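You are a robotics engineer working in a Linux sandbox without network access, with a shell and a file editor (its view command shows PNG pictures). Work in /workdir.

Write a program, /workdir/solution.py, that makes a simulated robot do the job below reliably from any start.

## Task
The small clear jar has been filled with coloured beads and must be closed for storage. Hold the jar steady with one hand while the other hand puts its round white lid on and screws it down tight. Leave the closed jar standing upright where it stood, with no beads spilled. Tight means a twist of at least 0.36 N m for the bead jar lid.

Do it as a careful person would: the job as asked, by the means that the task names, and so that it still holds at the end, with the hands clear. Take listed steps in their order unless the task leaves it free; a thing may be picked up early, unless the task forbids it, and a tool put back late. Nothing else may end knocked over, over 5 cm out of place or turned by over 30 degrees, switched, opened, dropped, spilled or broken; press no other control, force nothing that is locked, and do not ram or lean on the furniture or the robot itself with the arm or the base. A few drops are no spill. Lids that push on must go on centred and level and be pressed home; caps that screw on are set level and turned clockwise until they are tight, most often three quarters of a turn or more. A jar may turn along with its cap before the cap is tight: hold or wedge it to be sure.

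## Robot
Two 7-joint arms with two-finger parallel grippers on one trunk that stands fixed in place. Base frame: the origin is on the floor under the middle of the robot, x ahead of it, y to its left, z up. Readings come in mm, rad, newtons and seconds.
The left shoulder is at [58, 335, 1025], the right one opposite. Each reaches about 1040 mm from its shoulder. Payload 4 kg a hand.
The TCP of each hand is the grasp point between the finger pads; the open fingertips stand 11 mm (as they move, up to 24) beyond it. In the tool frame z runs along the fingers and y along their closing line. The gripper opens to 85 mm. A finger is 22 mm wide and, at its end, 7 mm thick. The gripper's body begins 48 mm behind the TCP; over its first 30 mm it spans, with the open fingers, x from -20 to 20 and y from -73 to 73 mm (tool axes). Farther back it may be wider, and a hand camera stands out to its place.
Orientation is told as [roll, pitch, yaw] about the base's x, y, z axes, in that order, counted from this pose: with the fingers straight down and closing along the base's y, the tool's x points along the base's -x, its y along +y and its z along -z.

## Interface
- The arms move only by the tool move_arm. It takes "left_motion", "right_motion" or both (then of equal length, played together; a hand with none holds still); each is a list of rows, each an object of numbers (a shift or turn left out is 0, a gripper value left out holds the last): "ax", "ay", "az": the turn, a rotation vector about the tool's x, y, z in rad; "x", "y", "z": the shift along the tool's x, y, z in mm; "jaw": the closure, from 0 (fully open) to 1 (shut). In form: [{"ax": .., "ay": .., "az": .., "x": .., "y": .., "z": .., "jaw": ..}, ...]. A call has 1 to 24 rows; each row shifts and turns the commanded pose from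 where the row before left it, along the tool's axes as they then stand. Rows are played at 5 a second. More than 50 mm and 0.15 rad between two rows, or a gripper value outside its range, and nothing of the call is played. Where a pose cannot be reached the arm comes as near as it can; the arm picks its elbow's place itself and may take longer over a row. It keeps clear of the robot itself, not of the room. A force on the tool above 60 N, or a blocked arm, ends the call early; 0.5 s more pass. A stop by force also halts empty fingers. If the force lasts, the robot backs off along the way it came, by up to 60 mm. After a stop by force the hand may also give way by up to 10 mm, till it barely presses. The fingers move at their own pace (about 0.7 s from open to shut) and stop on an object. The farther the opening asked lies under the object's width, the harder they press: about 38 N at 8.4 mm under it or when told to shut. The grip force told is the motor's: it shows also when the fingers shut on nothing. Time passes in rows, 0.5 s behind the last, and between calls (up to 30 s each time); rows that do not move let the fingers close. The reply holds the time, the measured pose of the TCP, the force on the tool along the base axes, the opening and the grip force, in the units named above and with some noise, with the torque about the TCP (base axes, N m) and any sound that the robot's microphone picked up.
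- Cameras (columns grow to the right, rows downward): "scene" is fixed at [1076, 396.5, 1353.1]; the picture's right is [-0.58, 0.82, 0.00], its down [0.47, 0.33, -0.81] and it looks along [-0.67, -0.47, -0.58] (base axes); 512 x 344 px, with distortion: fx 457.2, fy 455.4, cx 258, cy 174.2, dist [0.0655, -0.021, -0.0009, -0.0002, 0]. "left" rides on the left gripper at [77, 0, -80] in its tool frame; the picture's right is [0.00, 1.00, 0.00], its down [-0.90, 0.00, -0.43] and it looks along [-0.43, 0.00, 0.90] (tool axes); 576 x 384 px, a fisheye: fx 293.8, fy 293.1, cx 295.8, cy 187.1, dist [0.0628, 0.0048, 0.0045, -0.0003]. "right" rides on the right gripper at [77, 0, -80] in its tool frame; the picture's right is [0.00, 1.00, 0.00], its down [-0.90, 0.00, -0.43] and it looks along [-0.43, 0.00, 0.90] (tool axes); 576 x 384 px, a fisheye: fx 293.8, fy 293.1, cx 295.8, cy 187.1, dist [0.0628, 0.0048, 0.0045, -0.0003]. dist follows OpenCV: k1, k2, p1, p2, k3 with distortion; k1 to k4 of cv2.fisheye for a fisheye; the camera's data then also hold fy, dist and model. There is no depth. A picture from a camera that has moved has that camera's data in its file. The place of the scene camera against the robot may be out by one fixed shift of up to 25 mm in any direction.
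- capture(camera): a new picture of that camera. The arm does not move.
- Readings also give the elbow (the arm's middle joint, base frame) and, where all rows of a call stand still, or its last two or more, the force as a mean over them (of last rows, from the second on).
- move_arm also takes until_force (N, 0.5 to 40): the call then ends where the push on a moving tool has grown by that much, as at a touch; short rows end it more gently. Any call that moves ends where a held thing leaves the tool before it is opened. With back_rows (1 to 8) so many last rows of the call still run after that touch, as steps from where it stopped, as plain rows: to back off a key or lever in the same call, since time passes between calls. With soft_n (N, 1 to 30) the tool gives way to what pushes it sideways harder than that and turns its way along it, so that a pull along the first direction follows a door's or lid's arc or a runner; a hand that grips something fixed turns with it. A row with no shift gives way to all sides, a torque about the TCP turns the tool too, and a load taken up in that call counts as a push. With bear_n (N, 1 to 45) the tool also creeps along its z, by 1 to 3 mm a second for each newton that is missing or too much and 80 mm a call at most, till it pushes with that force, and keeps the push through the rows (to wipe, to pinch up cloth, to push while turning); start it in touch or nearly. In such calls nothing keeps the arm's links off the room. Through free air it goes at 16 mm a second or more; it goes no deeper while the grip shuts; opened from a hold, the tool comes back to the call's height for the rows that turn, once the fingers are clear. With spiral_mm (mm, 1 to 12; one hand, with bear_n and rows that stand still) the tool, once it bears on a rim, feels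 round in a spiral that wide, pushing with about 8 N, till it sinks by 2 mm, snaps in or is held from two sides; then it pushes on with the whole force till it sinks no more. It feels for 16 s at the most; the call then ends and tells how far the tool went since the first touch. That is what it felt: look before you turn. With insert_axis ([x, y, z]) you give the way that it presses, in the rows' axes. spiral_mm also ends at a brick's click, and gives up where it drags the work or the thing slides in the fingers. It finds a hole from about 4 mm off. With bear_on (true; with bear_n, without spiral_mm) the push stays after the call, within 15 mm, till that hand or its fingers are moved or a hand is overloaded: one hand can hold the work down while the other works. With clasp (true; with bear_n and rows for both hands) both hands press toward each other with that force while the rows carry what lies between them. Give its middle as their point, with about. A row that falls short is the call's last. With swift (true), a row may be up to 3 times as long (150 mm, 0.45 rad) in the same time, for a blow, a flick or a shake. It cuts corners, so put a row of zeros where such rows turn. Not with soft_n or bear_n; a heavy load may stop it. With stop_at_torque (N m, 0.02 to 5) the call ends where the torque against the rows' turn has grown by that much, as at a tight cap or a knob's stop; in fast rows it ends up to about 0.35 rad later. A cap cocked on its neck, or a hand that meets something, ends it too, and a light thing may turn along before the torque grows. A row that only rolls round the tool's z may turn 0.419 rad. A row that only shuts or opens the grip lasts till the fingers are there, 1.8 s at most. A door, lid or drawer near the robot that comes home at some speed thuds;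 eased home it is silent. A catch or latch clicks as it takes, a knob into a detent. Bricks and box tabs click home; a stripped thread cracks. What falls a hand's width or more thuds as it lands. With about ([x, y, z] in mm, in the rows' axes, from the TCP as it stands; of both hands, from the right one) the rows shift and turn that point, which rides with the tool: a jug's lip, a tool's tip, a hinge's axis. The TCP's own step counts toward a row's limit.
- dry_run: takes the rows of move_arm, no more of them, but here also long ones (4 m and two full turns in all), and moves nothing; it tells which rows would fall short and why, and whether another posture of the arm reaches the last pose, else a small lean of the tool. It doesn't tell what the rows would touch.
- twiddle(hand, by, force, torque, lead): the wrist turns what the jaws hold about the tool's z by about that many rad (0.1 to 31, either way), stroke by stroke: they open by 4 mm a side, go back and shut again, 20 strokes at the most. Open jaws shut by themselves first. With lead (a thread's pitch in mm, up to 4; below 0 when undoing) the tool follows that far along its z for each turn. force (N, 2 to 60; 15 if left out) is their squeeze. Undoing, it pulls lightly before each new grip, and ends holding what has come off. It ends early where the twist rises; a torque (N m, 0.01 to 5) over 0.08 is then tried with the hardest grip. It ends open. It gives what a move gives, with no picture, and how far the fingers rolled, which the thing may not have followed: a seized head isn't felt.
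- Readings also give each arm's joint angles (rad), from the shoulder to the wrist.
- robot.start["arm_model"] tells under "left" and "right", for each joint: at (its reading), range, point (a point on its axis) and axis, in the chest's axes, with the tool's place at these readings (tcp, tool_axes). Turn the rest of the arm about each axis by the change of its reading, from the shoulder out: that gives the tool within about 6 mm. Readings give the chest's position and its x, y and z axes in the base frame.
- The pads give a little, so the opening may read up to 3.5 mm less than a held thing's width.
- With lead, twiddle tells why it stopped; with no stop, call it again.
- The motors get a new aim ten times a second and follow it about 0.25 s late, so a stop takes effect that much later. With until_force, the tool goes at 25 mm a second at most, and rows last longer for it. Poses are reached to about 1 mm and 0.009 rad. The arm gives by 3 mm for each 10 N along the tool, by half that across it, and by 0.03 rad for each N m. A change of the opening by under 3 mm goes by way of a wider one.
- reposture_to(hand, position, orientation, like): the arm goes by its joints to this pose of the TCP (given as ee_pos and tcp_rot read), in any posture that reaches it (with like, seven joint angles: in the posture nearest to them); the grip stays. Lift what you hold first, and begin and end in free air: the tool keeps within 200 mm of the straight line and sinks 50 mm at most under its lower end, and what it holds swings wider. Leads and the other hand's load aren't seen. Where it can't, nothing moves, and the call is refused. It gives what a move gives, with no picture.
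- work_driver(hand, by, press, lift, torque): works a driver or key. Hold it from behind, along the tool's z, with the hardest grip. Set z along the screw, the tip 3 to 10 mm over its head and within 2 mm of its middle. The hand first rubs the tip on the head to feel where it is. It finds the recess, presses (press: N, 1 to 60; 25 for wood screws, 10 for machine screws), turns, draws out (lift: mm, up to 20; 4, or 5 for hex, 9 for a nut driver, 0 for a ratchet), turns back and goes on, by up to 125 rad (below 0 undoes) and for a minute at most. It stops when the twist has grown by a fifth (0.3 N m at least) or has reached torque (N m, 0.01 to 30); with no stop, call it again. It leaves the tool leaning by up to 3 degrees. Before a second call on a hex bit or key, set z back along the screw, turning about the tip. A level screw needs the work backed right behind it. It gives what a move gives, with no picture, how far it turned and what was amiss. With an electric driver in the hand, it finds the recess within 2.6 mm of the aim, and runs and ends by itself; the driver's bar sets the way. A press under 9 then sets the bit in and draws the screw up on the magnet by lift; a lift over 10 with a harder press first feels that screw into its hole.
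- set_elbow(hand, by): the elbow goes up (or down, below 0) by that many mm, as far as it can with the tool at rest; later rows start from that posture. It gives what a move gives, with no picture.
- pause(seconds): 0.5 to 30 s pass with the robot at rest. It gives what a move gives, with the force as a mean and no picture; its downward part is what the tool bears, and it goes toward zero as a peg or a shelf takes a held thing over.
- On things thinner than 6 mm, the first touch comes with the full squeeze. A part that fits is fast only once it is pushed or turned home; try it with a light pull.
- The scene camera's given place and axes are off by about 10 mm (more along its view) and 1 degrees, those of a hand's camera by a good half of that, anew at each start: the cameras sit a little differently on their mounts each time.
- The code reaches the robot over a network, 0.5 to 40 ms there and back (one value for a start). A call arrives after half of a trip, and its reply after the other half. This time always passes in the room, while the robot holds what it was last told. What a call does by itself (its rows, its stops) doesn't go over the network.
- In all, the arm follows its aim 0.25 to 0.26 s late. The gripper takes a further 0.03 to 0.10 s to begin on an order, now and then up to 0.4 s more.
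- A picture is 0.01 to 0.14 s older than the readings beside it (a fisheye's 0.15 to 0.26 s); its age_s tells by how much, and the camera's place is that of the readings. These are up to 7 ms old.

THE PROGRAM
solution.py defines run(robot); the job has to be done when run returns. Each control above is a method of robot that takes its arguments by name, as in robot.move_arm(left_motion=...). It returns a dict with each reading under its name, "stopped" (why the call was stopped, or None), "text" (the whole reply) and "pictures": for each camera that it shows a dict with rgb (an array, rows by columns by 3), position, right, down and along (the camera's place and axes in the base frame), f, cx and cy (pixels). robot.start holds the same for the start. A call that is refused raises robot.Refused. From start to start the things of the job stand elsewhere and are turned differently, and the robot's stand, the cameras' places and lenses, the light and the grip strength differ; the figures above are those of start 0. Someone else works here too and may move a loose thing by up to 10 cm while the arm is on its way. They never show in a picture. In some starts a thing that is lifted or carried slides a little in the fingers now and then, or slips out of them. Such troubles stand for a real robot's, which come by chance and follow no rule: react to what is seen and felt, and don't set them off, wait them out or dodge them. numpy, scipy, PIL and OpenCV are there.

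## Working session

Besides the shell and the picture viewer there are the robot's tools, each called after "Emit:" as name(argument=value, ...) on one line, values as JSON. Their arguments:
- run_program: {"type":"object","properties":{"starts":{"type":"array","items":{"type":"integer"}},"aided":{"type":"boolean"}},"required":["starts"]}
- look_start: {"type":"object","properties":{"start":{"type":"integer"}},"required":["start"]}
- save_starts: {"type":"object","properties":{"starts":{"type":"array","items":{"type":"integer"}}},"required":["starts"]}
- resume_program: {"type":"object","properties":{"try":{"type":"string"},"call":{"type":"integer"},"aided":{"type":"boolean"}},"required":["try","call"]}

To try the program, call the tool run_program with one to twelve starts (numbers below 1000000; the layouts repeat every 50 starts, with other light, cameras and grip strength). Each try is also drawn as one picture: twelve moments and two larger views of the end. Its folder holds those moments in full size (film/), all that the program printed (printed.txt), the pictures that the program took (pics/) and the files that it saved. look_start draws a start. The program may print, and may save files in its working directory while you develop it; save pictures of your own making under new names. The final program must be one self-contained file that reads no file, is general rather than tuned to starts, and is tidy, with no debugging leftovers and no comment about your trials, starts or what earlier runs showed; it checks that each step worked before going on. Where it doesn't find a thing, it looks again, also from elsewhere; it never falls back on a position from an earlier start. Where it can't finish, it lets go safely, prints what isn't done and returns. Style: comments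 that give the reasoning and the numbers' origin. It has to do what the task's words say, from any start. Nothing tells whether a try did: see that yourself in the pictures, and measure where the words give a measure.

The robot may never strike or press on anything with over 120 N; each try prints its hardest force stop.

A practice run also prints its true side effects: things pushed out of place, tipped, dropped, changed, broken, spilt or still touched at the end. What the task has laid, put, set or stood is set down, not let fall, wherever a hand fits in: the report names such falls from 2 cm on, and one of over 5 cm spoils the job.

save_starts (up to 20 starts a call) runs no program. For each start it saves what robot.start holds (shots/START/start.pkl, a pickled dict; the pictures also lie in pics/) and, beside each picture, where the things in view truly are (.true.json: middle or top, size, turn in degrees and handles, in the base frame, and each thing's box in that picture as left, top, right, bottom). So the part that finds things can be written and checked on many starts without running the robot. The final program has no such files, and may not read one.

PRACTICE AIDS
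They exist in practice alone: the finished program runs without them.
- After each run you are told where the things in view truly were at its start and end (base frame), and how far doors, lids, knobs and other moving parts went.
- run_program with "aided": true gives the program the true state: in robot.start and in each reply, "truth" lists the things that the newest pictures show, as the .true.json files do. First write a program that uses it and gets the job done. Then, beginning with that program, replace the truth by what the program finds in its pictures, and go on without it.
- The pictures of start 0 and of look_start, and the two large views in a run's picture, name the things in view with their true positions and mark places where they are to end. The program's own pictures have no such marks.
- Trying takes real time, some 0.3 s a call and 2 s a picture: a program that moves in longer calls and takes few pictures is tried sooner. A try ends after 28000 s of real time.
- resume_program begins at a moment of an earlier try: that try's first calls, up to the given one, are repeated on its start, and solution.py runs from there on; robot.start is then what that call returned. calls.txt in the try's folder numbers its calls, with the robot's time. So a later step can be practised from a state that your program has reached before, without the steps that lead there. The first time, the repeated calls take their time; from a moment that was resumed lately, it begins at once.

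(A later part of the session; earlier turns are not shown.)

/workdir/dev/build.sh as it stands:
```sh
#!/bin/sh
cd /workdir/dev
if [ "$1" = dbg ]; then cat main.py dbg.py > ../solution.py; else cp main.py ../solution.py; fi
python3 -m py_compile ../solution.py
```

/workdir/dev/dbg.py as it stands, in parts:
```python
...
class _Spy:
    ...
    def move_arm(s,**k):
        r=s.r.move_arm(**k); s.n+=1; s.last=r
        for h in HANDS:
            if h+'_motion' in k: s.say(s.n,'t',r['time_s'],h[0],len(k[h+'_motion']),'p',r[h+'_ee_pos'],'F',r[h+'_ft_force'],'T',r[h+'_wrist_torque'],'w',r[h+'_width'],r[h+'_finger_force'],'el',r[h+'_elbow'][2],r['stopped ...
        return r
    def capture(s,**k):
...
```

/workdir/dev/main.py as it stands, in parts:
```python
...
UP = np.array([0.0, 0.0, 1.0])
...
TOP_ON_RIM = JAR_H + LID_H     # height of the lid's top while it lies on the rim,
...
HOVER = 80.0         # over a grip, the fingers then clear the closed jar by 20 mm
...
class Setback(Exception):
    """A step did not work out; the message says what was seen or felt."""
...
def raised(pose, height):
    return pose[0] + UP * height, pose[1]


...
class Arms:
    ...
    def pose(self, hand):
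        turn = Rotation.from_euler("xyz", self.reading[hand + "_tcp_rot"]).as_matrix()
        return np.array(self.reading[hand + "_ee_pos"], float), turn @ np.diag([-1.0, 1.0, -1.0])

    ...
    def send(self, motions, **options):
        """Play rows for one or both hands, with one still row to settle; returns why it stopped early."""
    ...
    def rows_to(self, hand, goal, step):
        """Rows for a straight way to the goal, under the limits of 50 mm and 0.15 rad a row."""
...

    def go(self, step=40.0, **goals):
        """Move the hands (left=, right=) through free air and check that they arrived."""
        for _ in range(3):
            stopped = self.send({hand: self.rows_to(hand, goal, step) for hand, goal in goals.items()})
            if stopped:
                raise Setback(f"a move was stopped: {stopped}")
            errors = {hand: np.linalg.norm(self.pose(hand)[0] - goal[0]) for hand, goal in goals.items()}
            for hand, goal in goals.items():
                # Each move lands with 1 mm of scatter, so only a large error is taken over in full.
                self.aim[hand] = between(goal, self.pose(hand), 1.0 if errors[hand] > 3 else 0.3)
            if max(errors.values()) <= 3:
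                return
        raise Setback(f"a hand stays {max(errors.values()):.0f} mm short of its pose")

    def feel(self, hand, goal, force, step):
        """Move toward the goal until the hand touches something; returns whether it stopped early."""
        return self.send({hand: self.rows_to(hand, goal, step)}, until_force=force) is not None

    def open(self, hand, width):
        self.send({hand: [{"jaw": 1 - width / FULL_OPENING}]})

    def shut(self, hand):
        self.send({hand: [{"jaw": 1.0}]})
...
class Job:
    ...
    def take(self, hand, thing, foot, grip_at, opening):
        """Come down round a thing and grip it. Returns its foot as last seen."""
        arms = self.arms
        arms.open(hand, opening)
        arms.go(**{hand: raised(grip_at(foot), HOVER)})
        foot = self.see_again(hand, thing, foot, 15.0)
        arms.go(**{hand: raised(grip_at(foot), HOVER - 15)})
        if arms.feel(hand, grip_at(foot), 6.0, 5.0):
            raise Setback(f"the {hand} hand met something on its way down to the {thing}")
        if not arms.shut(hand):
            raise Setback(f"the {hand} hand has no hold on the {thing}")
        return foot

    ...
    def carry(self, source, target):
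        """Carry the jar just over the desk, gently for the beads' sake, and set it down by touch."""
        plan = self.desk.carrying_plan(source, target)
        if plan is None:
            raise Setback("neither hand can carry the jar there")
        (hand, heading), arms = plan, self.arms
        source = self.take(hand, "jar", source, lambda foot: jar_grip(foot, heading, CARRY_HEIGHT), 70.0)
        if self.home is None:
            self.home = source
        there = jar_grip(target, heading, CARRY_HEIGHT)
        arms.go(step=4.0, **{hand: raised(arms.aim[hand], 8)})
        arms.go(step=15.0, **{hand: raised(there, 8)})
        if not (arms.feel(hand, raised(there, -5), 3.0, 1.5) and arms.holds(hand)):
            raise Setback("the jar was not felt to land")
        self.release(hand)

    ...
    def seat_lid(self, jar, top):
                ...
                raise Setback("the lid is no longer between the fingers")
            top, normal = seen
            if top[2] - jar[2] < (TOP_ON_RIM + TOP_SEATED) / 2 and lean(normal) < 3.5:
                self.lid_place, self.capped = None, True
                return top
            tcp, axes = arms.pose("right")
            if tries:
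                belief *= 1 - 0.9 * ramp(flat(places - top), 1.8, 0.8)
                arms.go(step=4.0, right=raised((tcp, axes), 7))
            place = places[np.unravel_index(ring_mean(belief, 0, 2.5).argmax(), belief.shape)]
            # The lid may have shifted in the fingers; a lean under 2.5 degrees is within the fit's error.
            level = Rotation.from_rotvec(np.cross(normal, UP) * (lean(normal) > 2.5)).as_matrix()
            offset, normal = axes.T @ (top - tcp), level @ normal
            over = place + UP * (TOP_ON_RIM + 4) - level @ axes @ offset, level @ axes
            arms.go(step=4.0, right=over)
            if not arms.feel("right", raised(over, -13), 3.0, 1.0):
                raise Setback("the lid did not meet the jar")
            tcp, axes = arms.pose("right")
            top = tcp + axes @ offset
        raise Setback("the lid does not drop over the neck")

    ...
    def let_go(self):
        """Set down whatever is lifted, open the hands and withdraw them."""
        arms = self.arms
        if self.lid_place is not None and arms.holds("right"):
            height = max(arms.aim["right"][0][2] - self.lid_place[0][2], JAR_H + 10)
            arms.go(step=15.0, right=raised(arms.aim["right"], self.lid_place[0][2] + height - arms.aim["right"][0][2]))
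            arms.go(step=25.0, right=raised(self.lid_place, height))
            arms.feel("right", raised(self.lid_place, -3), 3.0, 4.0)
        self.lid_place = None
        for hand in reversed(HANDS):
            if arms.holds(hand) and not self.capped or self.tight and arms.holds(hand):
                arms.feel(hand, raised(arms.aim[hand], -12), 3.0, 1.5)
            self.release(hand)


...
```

```bash
cd /workdir; sed -n '150,330p' runs/011_start0/trace.txt | sed 's/\["\(left\|right\) joints.*//; s/el 1[0-9.]*//' | grep -v "^      fit 2" | cut -c1-150 | awk '/twist/{printf " %s\n",$0;next}{printf "\n%s",$0}' | grep -v '^$' | sed 's/  */ /g' | cut -c1-210 | head -90
```

```text
 fit 1 [737.65 173.83 866.63] [-0.33 -0.38] 1.0
 fit 1 [737.63 173.2 866.62] [-0.33 -0.38] 0.99
 >> see_lid_near [array([737.67, 173.37, 867.12]), array([-0.01, -0. , 1. ])] -> (array([737.63, 173.2 , 866.62]), array([-0.01, -0.01, 1. ])) 
97 t 137.7 r 3 p [734.4, 166.9, 887.6] F [-0.8, -0.4, 0.0] T [-0.02, -0.04, -0.03] w 49.3 37.7 
98 t 138.6 r 2 p [733.9, 169.0, 885.2] F [0.1, 0.6, 0.7] T [0.0, 0.0, 0.0] w 49.3 37.3 
99 t 141.6 r 14 p [733.5, 168.6, 875.5] F [-0.1, 0.1, 0.2] T [-0.02, 0.02, 0.0] w 49.3 37.4 stopped in row 13 (right hand): the force on the tool cha
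100 shot left jar[737.0, 176.0, 828.0] y59.0 t1 lid[737.0, 176.0, 857.0] y-70.0 t0
101 shot right jar[737.0, 176.0, 828.0] y59.0 t1 lid[737.0, 176.0, 857.0] y-70.0 t0
 fit 1 [735.83 176.26 861.9 ] [-0.39 0.47] 1.0
 fit 1 [736.07 175.39 861.91] [-0.39 0.47] 0.97
 >> see_lid_near [array([736.14, 175.46, 861.91]), array([-0.01, -0.01, 1. ])] -> (array([736.07, 175.39, 861.91]), array([-0.01, 0.01, 1. ])) 
 >> seat_lid [array([736.26, 174.86, 801.05]), array([736.26, 174.86, 878.05])] -> [736.07 175.39 861.91] 0.3s
102 t 142.8 r 2 p [733.4, 168.6, 875.4] F [-0.5, 0.5, -0.4] T [0.02, -0.02, 0.01] w 59.3 0.1 
103 t 143.7 r 2 p [733.5, 168.5, 875.6] F [0.6, 0.8, -0.3] T [0.01, -0.02, 0.03] w 59.3 0.0 
104 t 145.0 r 2 p [733.4, 168.5, 875.8] F [-0.7, -0.8, 0.4] T [-0.02, -0.01, 0.0] w 49.2 37.4 
105 t 146.9 r 3 p [732.5, 169.6, 875.7] F [0.8, -0.9, 1.6] T [0.04, -0.02, 0.06] w 49.2 37.3 twist 0.07 -0.02 [735.97 175.27 861.28] [-0.3 0.9 -0.9] [735.8 185.8 826. ]
106 t 148.0 r 3 p [732.0, 170.4, 875.8] F [-2.4, -0.9, 3.1] T [0.07, -0.06, 0.04] w 49.2 37.2 twist 0.03 -0.08 [736.09 175.14 860.84] [ 2.2 1.3 -0.4] [736. 185.9 826. ]
107 t 149.1 r 3 p [730.7, 170.8, 875.6] F [-2.3, -0.8, 3.3] T [0.04, -0.02, 0.03] w 49.2 37.3 twist 0.02 -0.06 [735.73 175. 860.61] [ 2.5 1.1 -0.4] [735.9 185.6 825.9]
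108 t 150.2 r 3 p [729.8, 170.8, 875.3] F [-0.1, 0.2, 2.8] T [0.03, -0.03, 0.05] w 49.2 37.1 twist 0.05 -0.06 [735.38 174.88 860.42] [1.2 0.5 1.2] [735.8 185.3 825.8]
109 t 151.4 r 3 p [729.3, 171.8, 875.4] F [-1.0, 0.1, 2.2] T [0.02, -0.04, 0.04] w 49.2 37.6 twist 0.04 -0.06 [735.37 174.91 860.15] [ 0.7 -1.1 -0.1] [735.8 185.3 825.7]
110 t 153.2 r 2 p [729.3, 172.0, 875.7] F [-0.9, -0.1, 0.4] T [-0.02, 0.01, -0.02] w 59.4 0.1 
111 t 155.2 r 7 p [733.8, 168.8, 876.3] F [-0.1, 0.5, 0.2] T [-0.03, -0.02, -0.02] w 59.4 0.1 
112 t 156.8 r 2 p [733.8, 168.8, 875.6] F [0.1, 0.2, -0.7] T [0.02, -0.02, 0.02] w 48.8 37.5 
113 t 157.9 r 3 p [732.7, 169.4, 875.6] F [0.8, -1.3, 1.5] T [0.01, -0.09, 0.04] w 48.8 37.5 twist 0.05 -0.06 [735.38 174.94 860.68] [-0.1 0.7 0.1] [735.6 185.6 825.8]
114 t 159.0 r 3 p [731.3, 168.9, 875.3] F [1.8, 1.9, 2.6] T [0.01, -0.06, 0.05] w 48.8 37.5 twist 0.05 -0.06 [735.5 174.75 860.21] [-1.6 -1.2 0.3] [735.5 184.9 825.7]
115 t 160.1 r 3 p [730.7, 170.0, 875.2] F [1.5, 0.9, 2.7] T [0.11, -0.1, 0.05] w 48.8 37.6 twist 0.05 -0.02 [735.77 175.03 859.91] [-2.1 -1.3 0. ] [735.4 185.1 825.7]
116 t 161.2 r 3 p [730.0, 170.9, 875.0] F [0.2, 0.6, 3.4] T [0.04, -0.05, 0.05] w 48.8 37.4 twist 0.05 -0.07 [736. 175.17 859.63] [-1.1 -1.1 0.3] [735.7 185.3 825.7]
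117 t 162.4 r 3 p [729.4, 172.0, 874.9] F [0.8, -0.9, 4.4] T [-0.02, -0.01, 0.01] w 48.8 37.8 twist 0.02 -0.07 [736.03 175.26 859.45] [-0.7 -0.8 0.7] [735.7 185.3 825.7]
118 t 163.5 r 2 p [729.0, 171.9, 873.4] F [-0.6, 0.3, 0.0] T [0.02, 0.0, 0.01] w 59.9 0.1 
119 t 165.4 r 7 p [732.7, 169.6, 875.4] F [-0.7, 0.2, -0.5] T [0.04, -0.03, 0.01] w 59.9 0.0 
120 t 167.0 r 2 p [733.5, 168.8, 876.0] F [1.8, -0.3, 0.3] T [0.04, -0.14, -0.07] w 49.1 37.6 
121 t 168.1 r 3 p [732.4, 169.4, 875.7] F [1.7, -0.6, 2.0] T [0.05, -0.04, 0.03] w 49.1 37.4 twist 0.04 -0.05 [736.3 175.21 860.38] [-1.5 1.1 -1.2] [735.7 186.3 825.8]
122 t 169.2 r 3 p [731.4, 169.9, 875.7] F [0.7, -0.2, 2.3] T [0.05, -0.14, 0.04] w 49.1 37.5 twist 0.04 -0.04 [736.55 175.12 859.99] [-1. 2. -0.2] [735.7 185.8 825.8]
123 t 170.4 r 3 p [731.0, 170.4, 875.6] F [-1.0, -1.2, 3.9] T [0.01, -0.04, 0.03] w 49.1 37.6 twist 0.03 -0.01 [736.66 175.09 859.65] [-0.1 0.4 -0.3] [735.9 185.8 825.8]
124 t 171.5 r 3 p [730.3, 171.0, 875.6] F [-1.0, -0.5, 3.4] T [0.01, -0.06, 0.06] w 49.1 36.9 twist 0.06 -0.07 [736.51 174.91 859.54] [ 0.1 -0.8 -0.3] [735.7 185.2 825.8]
125 t 172.6 r 3 p [729.4, 172.0, 875.4] F [0.1, -0.3, 4.6] T [-0.04, -0.02, 0.04] w 49.1 37.4 twist 0.04 -0.06 [736.36 174.84 859.37] [ 0.2 -0.2 -0.4] [735.6 185.4 825.7]
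126 t 174.1 r 2 p [729.3, 172.1, 875.3] F [0.1, 0.3, 0.5] T [0.02, 0.01, 0.0] w 59.2 0.2 
127 t 176.0 r 7 p [733.8, 168.4, 873.9] F [-0.4, 0.4, -0.4] T [0.03, -0.01, 0.03] w 59.2 0.0 
128 t 177.3 r 2 p [733.6, 168.4, 874.7] F [-0.2, 0.5, 0.2] T [-0.01, -0.01, 0.0] w 48.8 36.8 
129 t 178.5 r 3 p [732.7, 168.9, 874.6] F [-2.1, 0.7, 1.4] T [-0.01, 0.03, 0.04] w 48.8 37.6 twist 0.02 -0.04 [736.33 174.91 859.92] [1.4 0.1 0.3] [735.8 185.4 825.8]
130 t 179.6 r 3 p [731.6, 169.3, 874.3] F [0.1, 1.5, 2.4] T [0.02, 0.01, 0.06] w 48.8 36.9 twist 0.05 -0.00 [736.01 175.02 859.44] [-0.5 0. -0.5] [735.8 185.3 825.8]
131 t 180.7 r 3 p [730.8, 169.7, 874.3] F [0.1, 0.9, 3.6] T [0.02, -0.01, 0.03] w 48.8 36.9 twist 0.03 -0.06 [736.03 175.24 859.11] [1.1 0.1 0.6] [735.6 185. 825.8]
132 t 181.8 r 3 p [730.1, 170.9, 874.3] F [-1.0, 0.2, 4.4] T [0.05, 0.04, 0.05] w 48.8 37.6 twist 0.04 -0.03 [736.04 175.38 858.96] [ 1.1 -0.9 0.2] [735.7 185.2 825.8]
133 t 182.9 r 3 p [729.6, 171.7, 874.3] F [-1.6, 1.4, 2.8] T [0.03, 0.08, 0.02] w 48.8 37.7 twist 0.01 -0.00 [735.89 175.41 858.94] [-0.7 -1.3 0.4] [735.8 185.2 825.7]
134 t 184.0 r 2 p [729.7, 171.6, 873.4] F [0.7, 0.0, 0.1] T [-0.02, -0.03, 0.0] w 59.4 0.1 
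135 t 185.9 r 7 p [733.5, 168.7, 874.2] F [-0.7, -0.3, 0.5] T [-0.05, 0.01, 0.04] w 59.4 0.0 
136 t 187.2 r 2 p [733.8, 168.4, 874.3] F [-0.6, 0.5, -0.2] T [0.03, 0.01, 0.01] w 48.8 37.4 
137 t 188.4 r 3 p [732.0, 169.1, 874.3] F [1.0, 0.2, 3.5] T [0.02, 0.08, 0.03] w 48.8 37.6 twist 0.04 -0.03 [735.8 175.48 859.42] [-1.8 -0.2 0.8] [735.4 185.5 825.8]
138 t 189.5 r 3 p [731.7, 169.5, 874.0] F [-0.3, -1.0, 2.2] T [0.0, 0.04, 0.05] w 48.8 37.5 twist 0.05 -0.07 [735.95 175.51 859.25] [ 0.1 -0.2 -0.3] [735.7 185.5 825.8]
139 t 190.6 r 3 p [730.7, 170.5, 873.9] F [-0.2, -1.0, 3.8] T [0.04, 0.0, 0.06] w 48.8 37.9 twist 0.06 -0.04 [735.91 175.36 858.89] [-0.2 0. -0.2] [735.6 185.6 825.8]
140 t 191.7 r 3 p [729.9, 170.9, 874.0] F [-0.2, 0.1, 3.3] T [0.02, 0.01, 0.03] w 48.8 38.3 twist 0.03 -0.04 [735.88 175.21 858.78] [ 0.3 0.1 -0.3] [735.5 185.2 825.8]
141 t 192.8 r 3 p [729.2, 171.3, 873.8] F [1.2, 1.6, 2.0] T [0.02, -0.03, 0.04] w 48.8 37.4 twist 0.03 -0.05 [735.85 175.23 858.58] [-1.2 -2.5 -0.2] [735.4 184.9 825.8]
142 t 193.9 r 2 p [727.8, 171.7, 871.7] F [0.8, 0.6, -0.3] T [-0.03, 0.01, -0.03] w 59.2 0.2 
143 t 195.8 r 7 p [733.0, 168.1, 872.3] F [0.1, 0.1, -0.6] T [0.02, 0.01, 0.01] w 59.2 0.0 
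144 t 197.5 r 2 p [733.3, 168.0, 872.5] F [1.1, -0.1, -0.7] T [-0.04, 0.01, 0.01] w 48.9 37.2 
145 t 198.6 r 3 p [732.2, 168.6, 872.4] F [-0.4, -1.0, 0.4] T [0.0, -0.02, -0.03] w 48.9 37.9 twist -0.03 -0.01 [736.01 175.21 858.9 ] [-0.4 1.8 0.2] [735.8 186.1 825.9]
146 t 199.7 r 3 p [731.3, 169.6, 872.3] F [-1.5, -1.1, 0.4] T [-0.04, 0.03, 0.05] w 48.9 37.5 twist 0.05 -0.03 [735.95 175.06 858.27] [ 0.8 1.5 -0.1] [736.1 186.2 825.9]
147 t 200.8 r 3 p [730.2, 170.0, 872.0] F [-0.9, -1.1, 2.5] T [-0.02, 0.03, 0.04] w 48.9 37.6 twist 0.04 -0.04 [735.73 174.9 857.64] [0.1 1.7 0.7] [735.9 185.9 825.9]
148 t 201.9 r 3 p [729.0, 170.2, 871.8] F [0.5, 0.3, 2.8] T [-0.04, 0.04, 0.03] w 48.9 37.6 twist 0.03 -0.04 [735.59 174.73 857.33] [-0.5 0.2 0.2] [735.4 185. 826. ]
149 t 203.0 r 3 p [728.9, 171.3, 872.0] F [-0.7, 0.4, 2.7] T [0.0, 0.01, 0.06] w 48.9 37.9 twist 0.05 -0.02 [735.67 174.78 857.06] [ 1.4 -0.3 0.5] [735.9 185.3 826. ]
150 t 204.2 r 2 p [729.2, 171.0, 870.7] F [0.3, -0.1, 0.4] T [-0.05, 0.02, 0.0] w 59.7 0.1 
151 t 206.1 r 7 p [733.5, 167.8, 873.1] F [-0.9, 1.1, -0.4] T [0.03, -0.02, -0.01] w 59.7 0.0 
152 t 207.4 r 2 p [733.5, 167.8, 873.9] F [-0.5, 0.2, 0.7] T [-0.01, 0.04, -0.02] w 49.4 37.6 
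153 t 208.5 r 3 p [732.0, 168.3, 873.8] F [0.5, -0.6, -0.3] T [-0.01, 0.0, 0.08] w 49.4 37.6 twist 0.09 -0.10 [735.59 174.81 858.66] [-0.7 0.3 0. ] [735.4 185.2 826. ]
154 t 209.6 r 3 p [731.1, 169.1, 873.7] F [-1.4, 0.7, 2.2] T [0.05, 0.05, 0.32] w 49.4 37.3 twist 0.31 -0.30 [735.67 174.72 857.93] [ 1.1 -0.3 -0.2] [735.6 185.5 826. ]
155 t 210.5 r 2 p [730.0, 168.8, 873.8] F [-0.1, 0.3, 4.3] T [-0.03, -0.01, 0.43] w 49.4 37.3 twist 0.43 -0.45 [735.46 174.82 857.6 ] [-0.7 -0.3 1.1] [735. 184.9 826. ]
156 t 211.4 r 2 p [729.9, 169.1, 873.8] F [-0.4, 0.8, 3.1] T [0.02, -0.03, 0.52] w 49.4 37.1 twist 0.51 -0.48 [735.44 174.87 857.62] [ 1. -0.2 0.4] [735.2 185. 826. ]
157 t 212.3 r 2 p [729.9, 169.5, 873.5] F [-0.6, -0.6, 2.3] T [0.02, 0.01, 0.57] w 49.4 37.2 twist 0.57 -0.53 [735.38 174.99 857.46] [ 0.8 0. -0.5] [735.2 185.1 826. ]
158 t 213.3 r 2 p [729.5, 169.9, 873.4] F [-1.5, -1.1, 2.6] T [0.01, 0.04, 0.62] w 49.4 37.2 twist 0.62 -0.61 [735.29 174.9 857.19] [1. 0.9 0.3] [735.1 185.3 826. ]
 >> screw_lid [array([736.07, 175.39, 861.91]), np.float64(69.0)] -> (np.float64(267.48656667682144), np.float64(0.614723407692241)) 0.2s
## The lid is tight: 0.61 N m after 267 degrees.
159 t 214.4 r 2 p [729.3, 170.0, 871.5] F [0.1, -0.6, 0.1] T [-0.02, 0.03, 0.0] w 66.1 0.1 
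160 t 215.7 r 4 p [729.5, 170.1, 915.9] F [0.3, 0.5, 0.0] T [0.0, -0.01, 0.0] w 66.1 0.0 
161 t 219.4 r 16 p [559.7, -379.4, 1061.0] F [0.2, 0.7, 0.4] T [-0.03, 0.02, -0.05] w 66.1 0.1 
162 t 220.5 r 2 p [559.7, -379.3, 1061.0] F [0.2, -0.9, 0.0] T [-0.01, 0.01, -0.01] w 85.1 0.0 
163 t 221.8 l 2 p [735.8, 185.2, 826.0] F [-0.4, -0.2, -1.0] T [-0.02, 0.0, -0.01] w 65.8 0.1 
164 t 223.5 l 6 p [735.2, 184.7, 914.0] F [-0.6, 0.0, -0.2] T [0.0, 0.02, 0.04] w 65.8 0.0 
165 t 226.4 l 11 p [561.1, 381.2, 1059.9] F [-0.1, 0.0, -0.8] T [-0.01, -0.01, -0.02] w 65.8 0.1 
166 t 227.5 l 2 p [561.1, 381.1, 1060.0] F [0.3, -0.1, 0.3] T [0.0, 0.04, -0.03] w 85.3 0.1 
167 t 229.6 l 7 p [640.7, 197.4, 1020.6] F [1.1, -1.0, 1.0] T [0.02, 0.02, -0.01] w 85.3 0.1 
167 t 229.6 r 7 p [640.0, -198.5, 1016.1] F [-0.3, -0.1, 0.2] T [-0.04, 0.02, -0.01] w 85.1 0.0 
168 t 230.6 l 2 p [641.0, 199.5, 1020.5] F [0.2, -0.2, -0.2] T [-0.02, -0.01, -0.01] w 85.3 0.1 
168 t 230.6 r 2 p [640.4, -200.5, 1021.1] F [0.5, 0.0, 0.4] T [-0.01, 0.03, 0.0] w 85.1 0.0 
169 shot left jar[737.0, 176.0, 828.0] y59.0 t0 lid[737.0, 176.0, 854.0] y28.0 t0
 fit 1 [737.2 176.37 860.54] [0. 0.] 0.99
 >> see ['jar'] -> (np.float32(1.3898107), array([737.2 , 176.37, 801.04])) 0.1s
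170 shot right jar[737.0, 176.0, 828.0] y59.0 t0 lid[737.0, 176.0, 854.0] y28.0 t0
 fit 1 [733.78 172.67 860.54] [0. 0.] 0.99
 >> see ['jar'] -> (np.float32(1.2689854), array([733.78, 172.67, 801.04])) 0.1s
171 t 232.7 l 7 p [558.6, 377.5, 1060.9] F [-0.4, -0.4, -0.3] T [-0.02, 0.01, -0.01] w 85.3 0.0 
```

```bash
cd /workdir/dev; python3 - <<'E'
s=open('main.py').read()
a=s.index('    def go(self'); b=s.index('    def open(self')
s=s[:a]+'''    def go(self, step=40.0, **goals):
        """Move the hands (left=, right=) through free air and check that they arrived."""
        for _ in range(3):
            stopped = self.send({hand: self.rows_to(hand, goal, step) for hand, goal in goals.items()})
            if stopped:
                raise Setback(f"a move was stopped: {stopped}")
            # Each move lands with about 1 mm of fresh scatter, which it would be wrong to correct.
            short = [hand for hand, goal in goals.items() if np.linalg.norm(self.pose(hand)[0] - goal[0]) > 4]
            if not short:
                return
            self.aim.update({hand: self.pose(hand) for hand in short})
        raise Setback(f"the {short[0]} hand does not reach its pose")

    def lower(self, hand, depth, force, step):
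        """Move straight down by at most depth, until a touch of that force; returns whether it stopped."""
        (x, y, z), axes = self.aim[hand]
        stopped = self.send({hand: self.rows_to(hand, (np.array([x, y, z - depth]), axes), step)}, until_force=force)
        if stopped and "as much as was asked" in stopped:  # then the commanded pose stays on its line
            self.aim[hand] = np.array([x, y, self.pose(hand)[0][2]]), axes
        return bool(stopped)

'''+s[b:]
s=s.replace("if arms.feel(hand, grip_at(foot), 6.0, 5.0):","if arms.lower(hand, HOVER - 15, 6.0, 5.0):")
s=s.replace("arms.feel(hand, raised(there, -5), 3.0, 1.5)","arms.lower(hand, 14.0, 3.0, 1.5)")
s=s.replace('''arms.feel("right", raised(over, -13), 3.0, 1.0)''','''arms.lower("right", 16.0, 3.0, 1.0)''')
s=s.replace('''arms.feel("right", raised(self.lid_place, -3), 3.0, 4.0)''','''arms.lower("right", height + 3, 3.0, 4.0)''')
s=s.replace("arms.feel(hand, raised(arms.aim[hand], -12), 3.0, 1.5)","arms.lower(hand, 12.0, 3.0, 1.5)")
s=s.replace("arms.go(step=4.0, right=raised((tcp, axes), 7))",'arms.go(step=4.0, right=raised(arms.aim["right"], 5))')
s=s.replace("over = place + UP * (TOP_ON_RIM + 4) - level @ axes @ offset, level @ axes",'axes = level @ arms.aim["right"][1]\n            over = place + UP * (TOP_ON_RIM + 4) - axes @ offset, axes')
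open('main.py','w').write(s)
s=open('dbg.py').read()
s=s.replace("""r['stopped'] or '',[l for l in r['text'].split('\\n') if not l.startswith(('time_s','left_','right_','chest','stopped'))] or ''""","""(r['stopped'] or '').replace('the force on the tool changed by as much as was asked','TOUCH')[:150].split('; the commanded')[0],[l for l in r['text'].split('\\n') if not l.startswith(('time_s','left_','right_','chest','stopped','left joints','right joints'))] or ''""")
open('dbg.py','w').write(s)
E
./build.sh dbg
```

```text
(no output)
```

Emit:
run_program(starts=[1,2,3,4,5,6,7,8], aided=true)

```text
start 1: the program ran to its end; ended at 224 s after 159 calls; force stops 0; side effects: none; picture: runs/012_start1/film.png
truly, at the start (base frame, mm): bead jar middle [904.0, 147.0, 828.0], turned -30.0 degrees
truly, at the end (base frame, mm): bead jar middle [906.0, 148.0, 828.0], turned -32.0 degrees
truly, parts that move: stamping press lid turns from 0 (shut) to 181 (open) degrees: 181 at the start, 181 to 181 on the way, 181 at the end
The lid is tight: 0.58 N m after 309 degrees.
Done: the closed jar stands in its place.
calls 159 t 224.2

start 2: the program ran to its end; ended at 216 s after 154 calls; force stops 0; side effects: none; picture: runs/012_start2/film.png
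truly, at the start (base frame, mm): bead jar middle [932.0, 249.0, 828.0], turned 141.0 degrees
truly, at the end (base frame, mm): bead jar middle [933.0, 249.0, 828.0], turned 142.0 degrees; bead jar lid middle [933.0, 249.0, 854.0], turned 27.0 degrees
truly, parts that move: stamping press lid turns from 0 (shut) to 181 (open) degrees: 181 at the start, 181 to 181 on the way, 181 at the end
The lid is tight: 0.64 N m after 267 degrees.
Done: the closed jar stands in its place.
calls 154 t 215.6

start 3: the program ran to its end; ended at 159 s after 116 calls; force stops 0; side effects: none; picture: runs/012_start3/film.png
truly, at the start (base frame, mm): bead jar middle [714.0, 228.0, 828.0], turned -107.0 degrees; bead jar lid middle [770.0, -90.0, 805.0], turned -90.0 degrees
truly, at the end (base frame, mm): bead jar middle [713.0, 227.0, 828.0], turned -110.0 degrees; bead jar lid middle [713.0, 227.0, 854.0], turned 21.0 degrees
truly, parts that move: stamping press lid turns from 0 (shut) to 181 (open) degrees: 181 at the start, 181 to 181 on the way, 181 at the end
The lid is tight: 0.59 N m after 267 degrees.
Done: the closed jar stands in its place.
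calls 116 t 159.1

start 4: the program ran to its end; ended at 223 s after 157 calls; force stops 0; side effects: none; picture: runs/012_start4/film.png
truly, at the start (base frame, mm): bead jar middle [872.0, 130.0, 828.0], turned -127.0 degrees
truly, at the end (base frame, mm): bead jar middle [872.0, 131.0, 828.0], turned -134.0 degrees; bead jar lid middle [872.0, 131.0, 854.0], turned 22.0 degrees
truly, parts that move: stamping press lid turns from 0 (shut) to 181 (open) degrees: 181 at the start, 181 to 181 on the way, 181 at the end
The lid is tight: 0.58 N m after 274 degrees.
Done: the closed jar stands in its place.
calls 157 t 223.2

start 5: the program ran to its end; ended at 162 s after 126 calls; force stops 0; side effects: none; picture: runs/012_start5/film.png
truly, at the start (base frame, mm): bead jar middle [759.0, -34.0, 828.0], turned -90.0 degrees
truly, at the end (base frame, mm): bead jar middle [760.0, -34.0, 828.0], turned -89.0 degrees
truly, parts that move: stamping press lid turns from 0 (shut) to 181 (open) degrees: 181 at the start, 181 to 181 on the way, 181 at the end
The lid is tight: 0.58 N m after 263 degrees.
Done: the closed jar stands in its place.
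calls 126 t 161.9

start 6: the program ran to its end; ended at 220 s after 159 calls; force stops 0; side effects: none; picture: runs/012_start6/film.png
truly, at the start (base frame, mm): bead jar middle [908.0, 58.0, 828.0], turned -35.0 degrees
truly, at the end (base frame, mm): bead jar middle [909.0, 58.0, 828.0], turned -35.0 degrees
truly, parts that move: stamping press lid turns from 0 (shut) to 181 (open) degrees: 181 at the start, 181 to 181 on the way, 181 at the end
The lid is tight: 0.58 N m after 304 degrees.
Done: the closed jar stands in its place.
calls 159 t 219.7

start 7: the program ran to its end; ended at 218 s after 156 calls; force stops 0; side effects: bead jar was pushed out of place; picture: runs/012_start7/film.png
truly, at the start (base frame, mm): bead jar middle [892.0, -122.0, 828.0], turned -24.0 degrees
truly, at the end (base frame, mm): bead jar middle [800.0, 2.0, 828.0], turned -25.0 degrees; bead jar lid middle [820.0, -140.0, 805.0], turned -90.0 degrees
truly, parts that move: stamping press lid turns from 0 (shut) to 181 (open) degrees: 181 at the start, 181 to 181 on the way, 181 at the end
Setback: the right hand does not reach its pose
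Setback: the right hand does not reach its pose
Setback: the right hand does not reach its pose
Setback: the right hand does not reach its pose
Setback: the right hand does not reach its pose
Setback: the right hand does not reach its pose
Setback: the right hand does not reach its pose
Setback: the right hand does not reach its pose
Not done: the lid is not screwed on tight.
calls 156 t 217.5

start 8: the program ran to its end; ended at 230 s after 158 calls; force stops 0; side effects: none; picture: runs/012_start8/film.png
truly, at the start (base frame, mm): bead jar middle [929.0, 256.0, 828.0], turned -51.0 degrees
truly, at the end (base frame, mm): bead jar middle [931.0, 255.0, 828.0], turned -56.0 degrees; bead jar lid middle [931.0, 255.0, 854.0], turned 22.0 degrees
truly, parts that move: stamping press lid turns from 0 (shut) to 181 (open) degrees: 181 at the start, 181 to 181 on the way, 181 at the end
The lid is tight: 0.59 N m after 270 degrees.
Done: the closed jar stands in its place.
calls 158 t 229.6
```

```bash
cd /workdir; grep -n -m1 -B22 "Setback" runs/012_start7/trace.txt | cut -c1-200; for s in 1 2 3 4 5 6 8; do echo "== $s"; grep -E "see_lid_near|hold_jar|work_spot|carrying_plan .*->" runs/012_start$s/trace.txt | grep -v carrying | sed 's/array//g; s/np.float64//g; s/  */ /g' | cut -c1-170; grep twist runs/012_start$s/trace.txt | tail -9 | awk '{printf "%s/%s ",$2,$3}'; echo; grep -E " r 2 p" runs/012_start$s/trace.txt | awk '{print $(NF-3)}' | sort -n | tail -1; done
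```

```text
55-32 t 44.1 l 11 p [792.6, 6.5, 844.0] F [0.2, 0.1, 0.5] T [0.0, 0.0, 0.04] w 45.3 23.7 el 1200.8 stopped in row 3 (left hand): TOUCH 
56-33 t 45.2 l 2 p [791.7, 6.7, 844.2] F [0.4, -0.5, 0.3] T [-0.01, 0.02, -0.04] w 65.8 0.1 el 1202.3  
57-34 t 46.8 l 5 p [791.7, 4.2, 915.3] F [-0.4, -0.4, 0.1] T [0.01, 0.02, 0.0] w 65.8 0.0 el 1261.5  
58-35 t 50.2 l 13 p [562.9, 379.9, 1060.1] F [0.1, 0.1, 0.9] T [-0.01, -0.02, -0.01] w 65.8 0.1 el 1444.4  
59-36 t 51.3 l 2 p [562.9, 379.8, 1060.2] F [0.1, 0.5, -0.3] T [0.01, 0.02, 0.01] w 85.4 0.0 el 1444.4  
60-   >> carry [array([ 896.42, -121.85,  800.37]), array([800.  ,   0.  , 800.37])] -> None 0.1s
61-37 t 53.5 l 7 p [639.5, 196.8, 1020.2] F [0.3, 0.8, -0.3] T [0.01, 0.01, 0.01] w 85.4 0.1 el 1425.8  
62-37 t 53.5 r 7 p [639.5, -200.4, 1023.7] F [0.6, 0.2, -0.3] T [0.0, -0.01, 0.0] w 85.2 0.0 el 1426.3  
63-38 shot left jar[800.0, 2.0, 828.0] y-25.0 t0 lid[820.0, -140.0, 805.0] y-90.0 t0
64-   >> see ['jar'] -> (np.float32(2.293754), array([801.13,   3.61, 800.37])) 0.1s
65-      fit 1 [ 820.77 -140.14  811.37] [0. 0.] 0.96
66-   >> see ['lid'] -> (np.float32(1.2726555), array([ 820.77, -140.14,  800.37])) 0.1s
67-39 shot right jar[800.0, 2.0, 828.0] y-25.0 t0 lid[820.0, -140.0, 805.0] y-90.0 t0
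68-   >> see ['jar'] -> (np.float32(1.6916891), array([801.82,   3.9 , 800.37])) 0.3s
69-      fit 1 [ 818.41 -139.87  811.37] [0. 0.] 0.78
70-   >> see ['lid'] -> (np.float32(1.4158708), array([ 818.41, -139.87,  800.37])) 0.1s
71-40 t 56.4 l 7 p [558.9, 381.8, 1061.4] F [-0.8, 1.0, 0.3] T [0.0, 0.05, -0.01] w 85.4 0.0 el 1439.6  
72-40 t 56.4 r 7 p [559.6, -378.8, 1059.4] F [0.1, 0.2, 0.3] T [-0.03, 0.01, -0.02] w 85.2 0.0 el 1440.9  
73-   >> find ['jar', 'lid'] -> [array([801.13,   3.61, 800.37]), array([ 818.41, -139.87,  800.37])] 0.6s
74-41 t 59.6 r 13 p [793.6, -9.1, 908.4] F [-0.2, -0.1, 0.0] T [-0.03, -0.01, 0.02] w 85.2 0.0 el 1191.6  ['right hand out of reach, approached as far as the arm can: row 12 (row 12: joint 1, 5 at its
75-42 t 60.4 r 2 p [793.6, -8.2, 907.7] F [0.4, -0.3, 0.0] T [0.01, -0.01, -0.02] w 85.2 0.1 el 1191.9  ['right hand out of reach, approached as far as the arm can: row 1 (row 1: joint 1, 5 at its end
76-43 t 61.1 r 2 p [795.0, -7.4, 907.4] F [-0.7, 0.0, -0.3] T [0.03, -0.04, -0.05] w 85.2 0.0 el 1189.2  ['right hand out of reach, approached as far as the arm can: row 1 (row 1: joint 1, 5 at its en
77:## Setback: the right hand does not reach its pose
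== 1
 >> work_spot [([908.54, 150.36, 801.12]), ([870.03, -90.47, 801.12])] -> [800. 100. 801.12] 0.2s
 >> hold_jar [([807.83, 98.47, 801.12]), (-80.0), (68.0)] -> [802.77 98.44 801.11] 0.2s
 >> see_lid_near [([802.77, 98.44, 878.11]), ([0., 0., 1.])] -> (([802.47, 99.89, 874.63]), ([-0. , 0.02, 1. ])) 0.1s
 >> see_lid_near [([803.27, 98.49, 864.13]), ([-0. , 0.02, 1. ])] -> (([803.25, 98.34, 864.12]), ([-0.01, 0. , 1. ])) 0.1s
-0.01/-0.00 0.04/-0.01 0.15/-0.15 0.33/-0.35 0.46/-0.45 0.47/-0.46 0.56/-0.49 0.53/-0.50 0.58/-0.58 
85.1
== 2
 >> work_spot [([924.31, 247.79, 800.33]), ([869.95, -40.64, 800.33])] -> [780. 160. 800.33] 0.3s
 >> hold_jar [([779.22, 159.91, 800.33]), (-80.0), (68.0)] -> [782.6 159.9 800.33] 0.2s
 >> see_lid_near [([782.6 , 159.9 , 877.33]), ([0., 0., 1.])] -> (([785.1 , 160.18, 873.59]), ([0. , 0.02, 1. ])) 0.1s
 >> see_lid_near [([782.11, 160.79, 863.49]), ([0. , 0.02, 1. ])] -> (([782.14, 160.85, 863.32]), ([0. , 0.02, 1. ])) 0.1s
0.02/-0.05 0.04/-0.05 0.04/-0.07 0.12/-0.15 0.33/-0.31 0.46/-0.48 0.46/-0.52 0.55/-0.57 0.62/-0.66 
85.2
== 3
 >> hold_jar [([714.29, 227.5 , 800.48]), (-85.0), (69.0)] -> [714.06 227.1 800.49] 0.2s
 >> see_lid_near [([714.06, 227.1 , 877.49]), ([0., 0., 1.])] -> (([714.06, 228.24, 873.67]), ([0.01, 0.03, 1. ])) 0.1s
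 >> see_lid_near [([714.76, 227.6 , 864.15]), ([0.01, 0.03, 1. ])] -> (([714.8 , 227.48, 864.51]), ([0.02, 0.02, 1. ])) 0.1s
-0.01/-0.01 0.01/-0.00 0.04/-0.04 0.13/-0.19 0.35/-0.29 0.49/-0.43 0.51/-0.52 0.54/-0.55 0.56/-0.62 
85.4
== 4
 >> work_spot [([876.73, 126.57, 799.88]), ([867.56, -38.99, 799.88])] -> [800. 100. 799.88] 0.1s
 >> hold_jar [([800.94, 95.71, 799.88]), (-80.0), (68.0)] -> [800.63 99.89 799.88] 0.2s
 >> see_lid_near [([800.63, 99.89, 876.88]), ([0., 0., 1.])] -> (([800.68, 99.87, 874.22]), ([-0.01, 0.01, 1. ])) 0.1s
 >> see_lid_near [([801.08, 99.37, 865.12]), ([-0.01, 0.01, 1. ])] -> (([800.91, 99.23, 866.15]), ([-0.01, 0. , 1. ])) 0.1s
 >> see_lid_near [([800.39, 100.53, 861.15]), ([-0.01, 0. , 1. ])] -> (([800.39, 100.5 , 861.27]), ([-0.01, 0. , 1. ])) 0.1s
0.05/-0.03 0.14/-0.15 0.27/-0.27 0.36/-0.31 0.50/-0.45 0.54/-0.50 0.54/-0.53 0.53/-0.55 0.60/-0.57 
85.2
== 5
 >> hold_jar [([761.8 , -36.78, 799.57]), (-80.0), (80.0)] -> [760.23 -32.99 799.57] 0.2s
 >> see_lid_near [([760.23, -32.99, 876.57]), ([0., 0., 1.])] -> (([760.35, -33.1 , 875.73]), ([-0.01, 0.02, 1. ])) 0.1s
 >> see_lid_near [([760.44, -31.87, 866.54]), ([-0.01, 0.02, 1. ])] -> (([760.62, -31.77, 865.85]), ([-0. , 0.01, 1. ])) 0.1s
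 >> see_lid_near [([759.92, -32.39, 866.06]), ([-0. , 0.01, 1. ])] -> (([760.01, -32.38, 865.65]), ([-0.02, 0.02, 1. ])) 0.1s
 >> see_lid_near [([760.38, -33.19, 860.93]), ([-0.02, 0.02, 1. ])] -> (([760.36, -33.16, 860.82]), ([-0.01, 0.02, 1. ])) 0.1s
0.00/-0.03 0.04/-0.01 0.02/-0.01 -0.03/-0.05 0.15/-0.13 0.39/-0.39 0.48/-0.47 0.47/-0.51 0.56/-0.61 
85.1
== 6
 >> work_spot [([914.07, 56.69, 800.13]), ([869.31, -88.46, 800.13])] -> [800. 60. 800.13] 0.1s
 >> hold_jar [([804.6 , 58.5 , 800.13]), (-80.0), (68.0)] -> [798.78 57.79 800.14] 0.2s
 >> see_lid_near [([798.78, 57.79, 877.14]), ([0., 0., 1.])] -> (([798.9 , 58.23, 876.17]), ([0., 0., 1.])) 0.1s
 >> see_lid_near [([799.61, 57.31, 864.56]), ([0., 0., 1.])] -> (([799.65, 57.41, 863.68]), ([-0., 0., 1.])) 0.1s
0.04/-0.02 0.00/-0.05 0.06/-0.04 0.03/-0.08 0.22/-0.19 0.30/-0.36 0.44/-0.46 0.56/-0.54 0.59/-0.57 
85.2
== 8
 >> work_spot [([925.15, 255.3 , 799.63]), ([868.55, -41.45, 799.63])] -> [780. 160. 799.63] 0.3s
 >> hold_jar [([781.47, 161.41, 799.63]), (-80.0), (68.0)] -> [777.76 159.15 799.63] 0.2s
 >> see_lid_near [([777.76, 159.15, 876.63]), ([0., 0., 1.])] -> (([778.4 , 157.84, 874.51]), ([0.01, 0.01, 1. ])) 0.1s
 >> see_lid_near [([777.79, 159.14, 859.01]), ([0.01, 0.01, 1. ])] -> (([777.78, 159.05, 858.94]), ([ 0.01, -0. , 1. ])) 0.1s
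0.03/-0.03 0.01/-0.02 0.14/-0.17 0.28/-0.29 0.40/-0.42 0.47/-0.47 0.46/-0.50 0.55/-0.55 0.60/-0.58 
85.2
```

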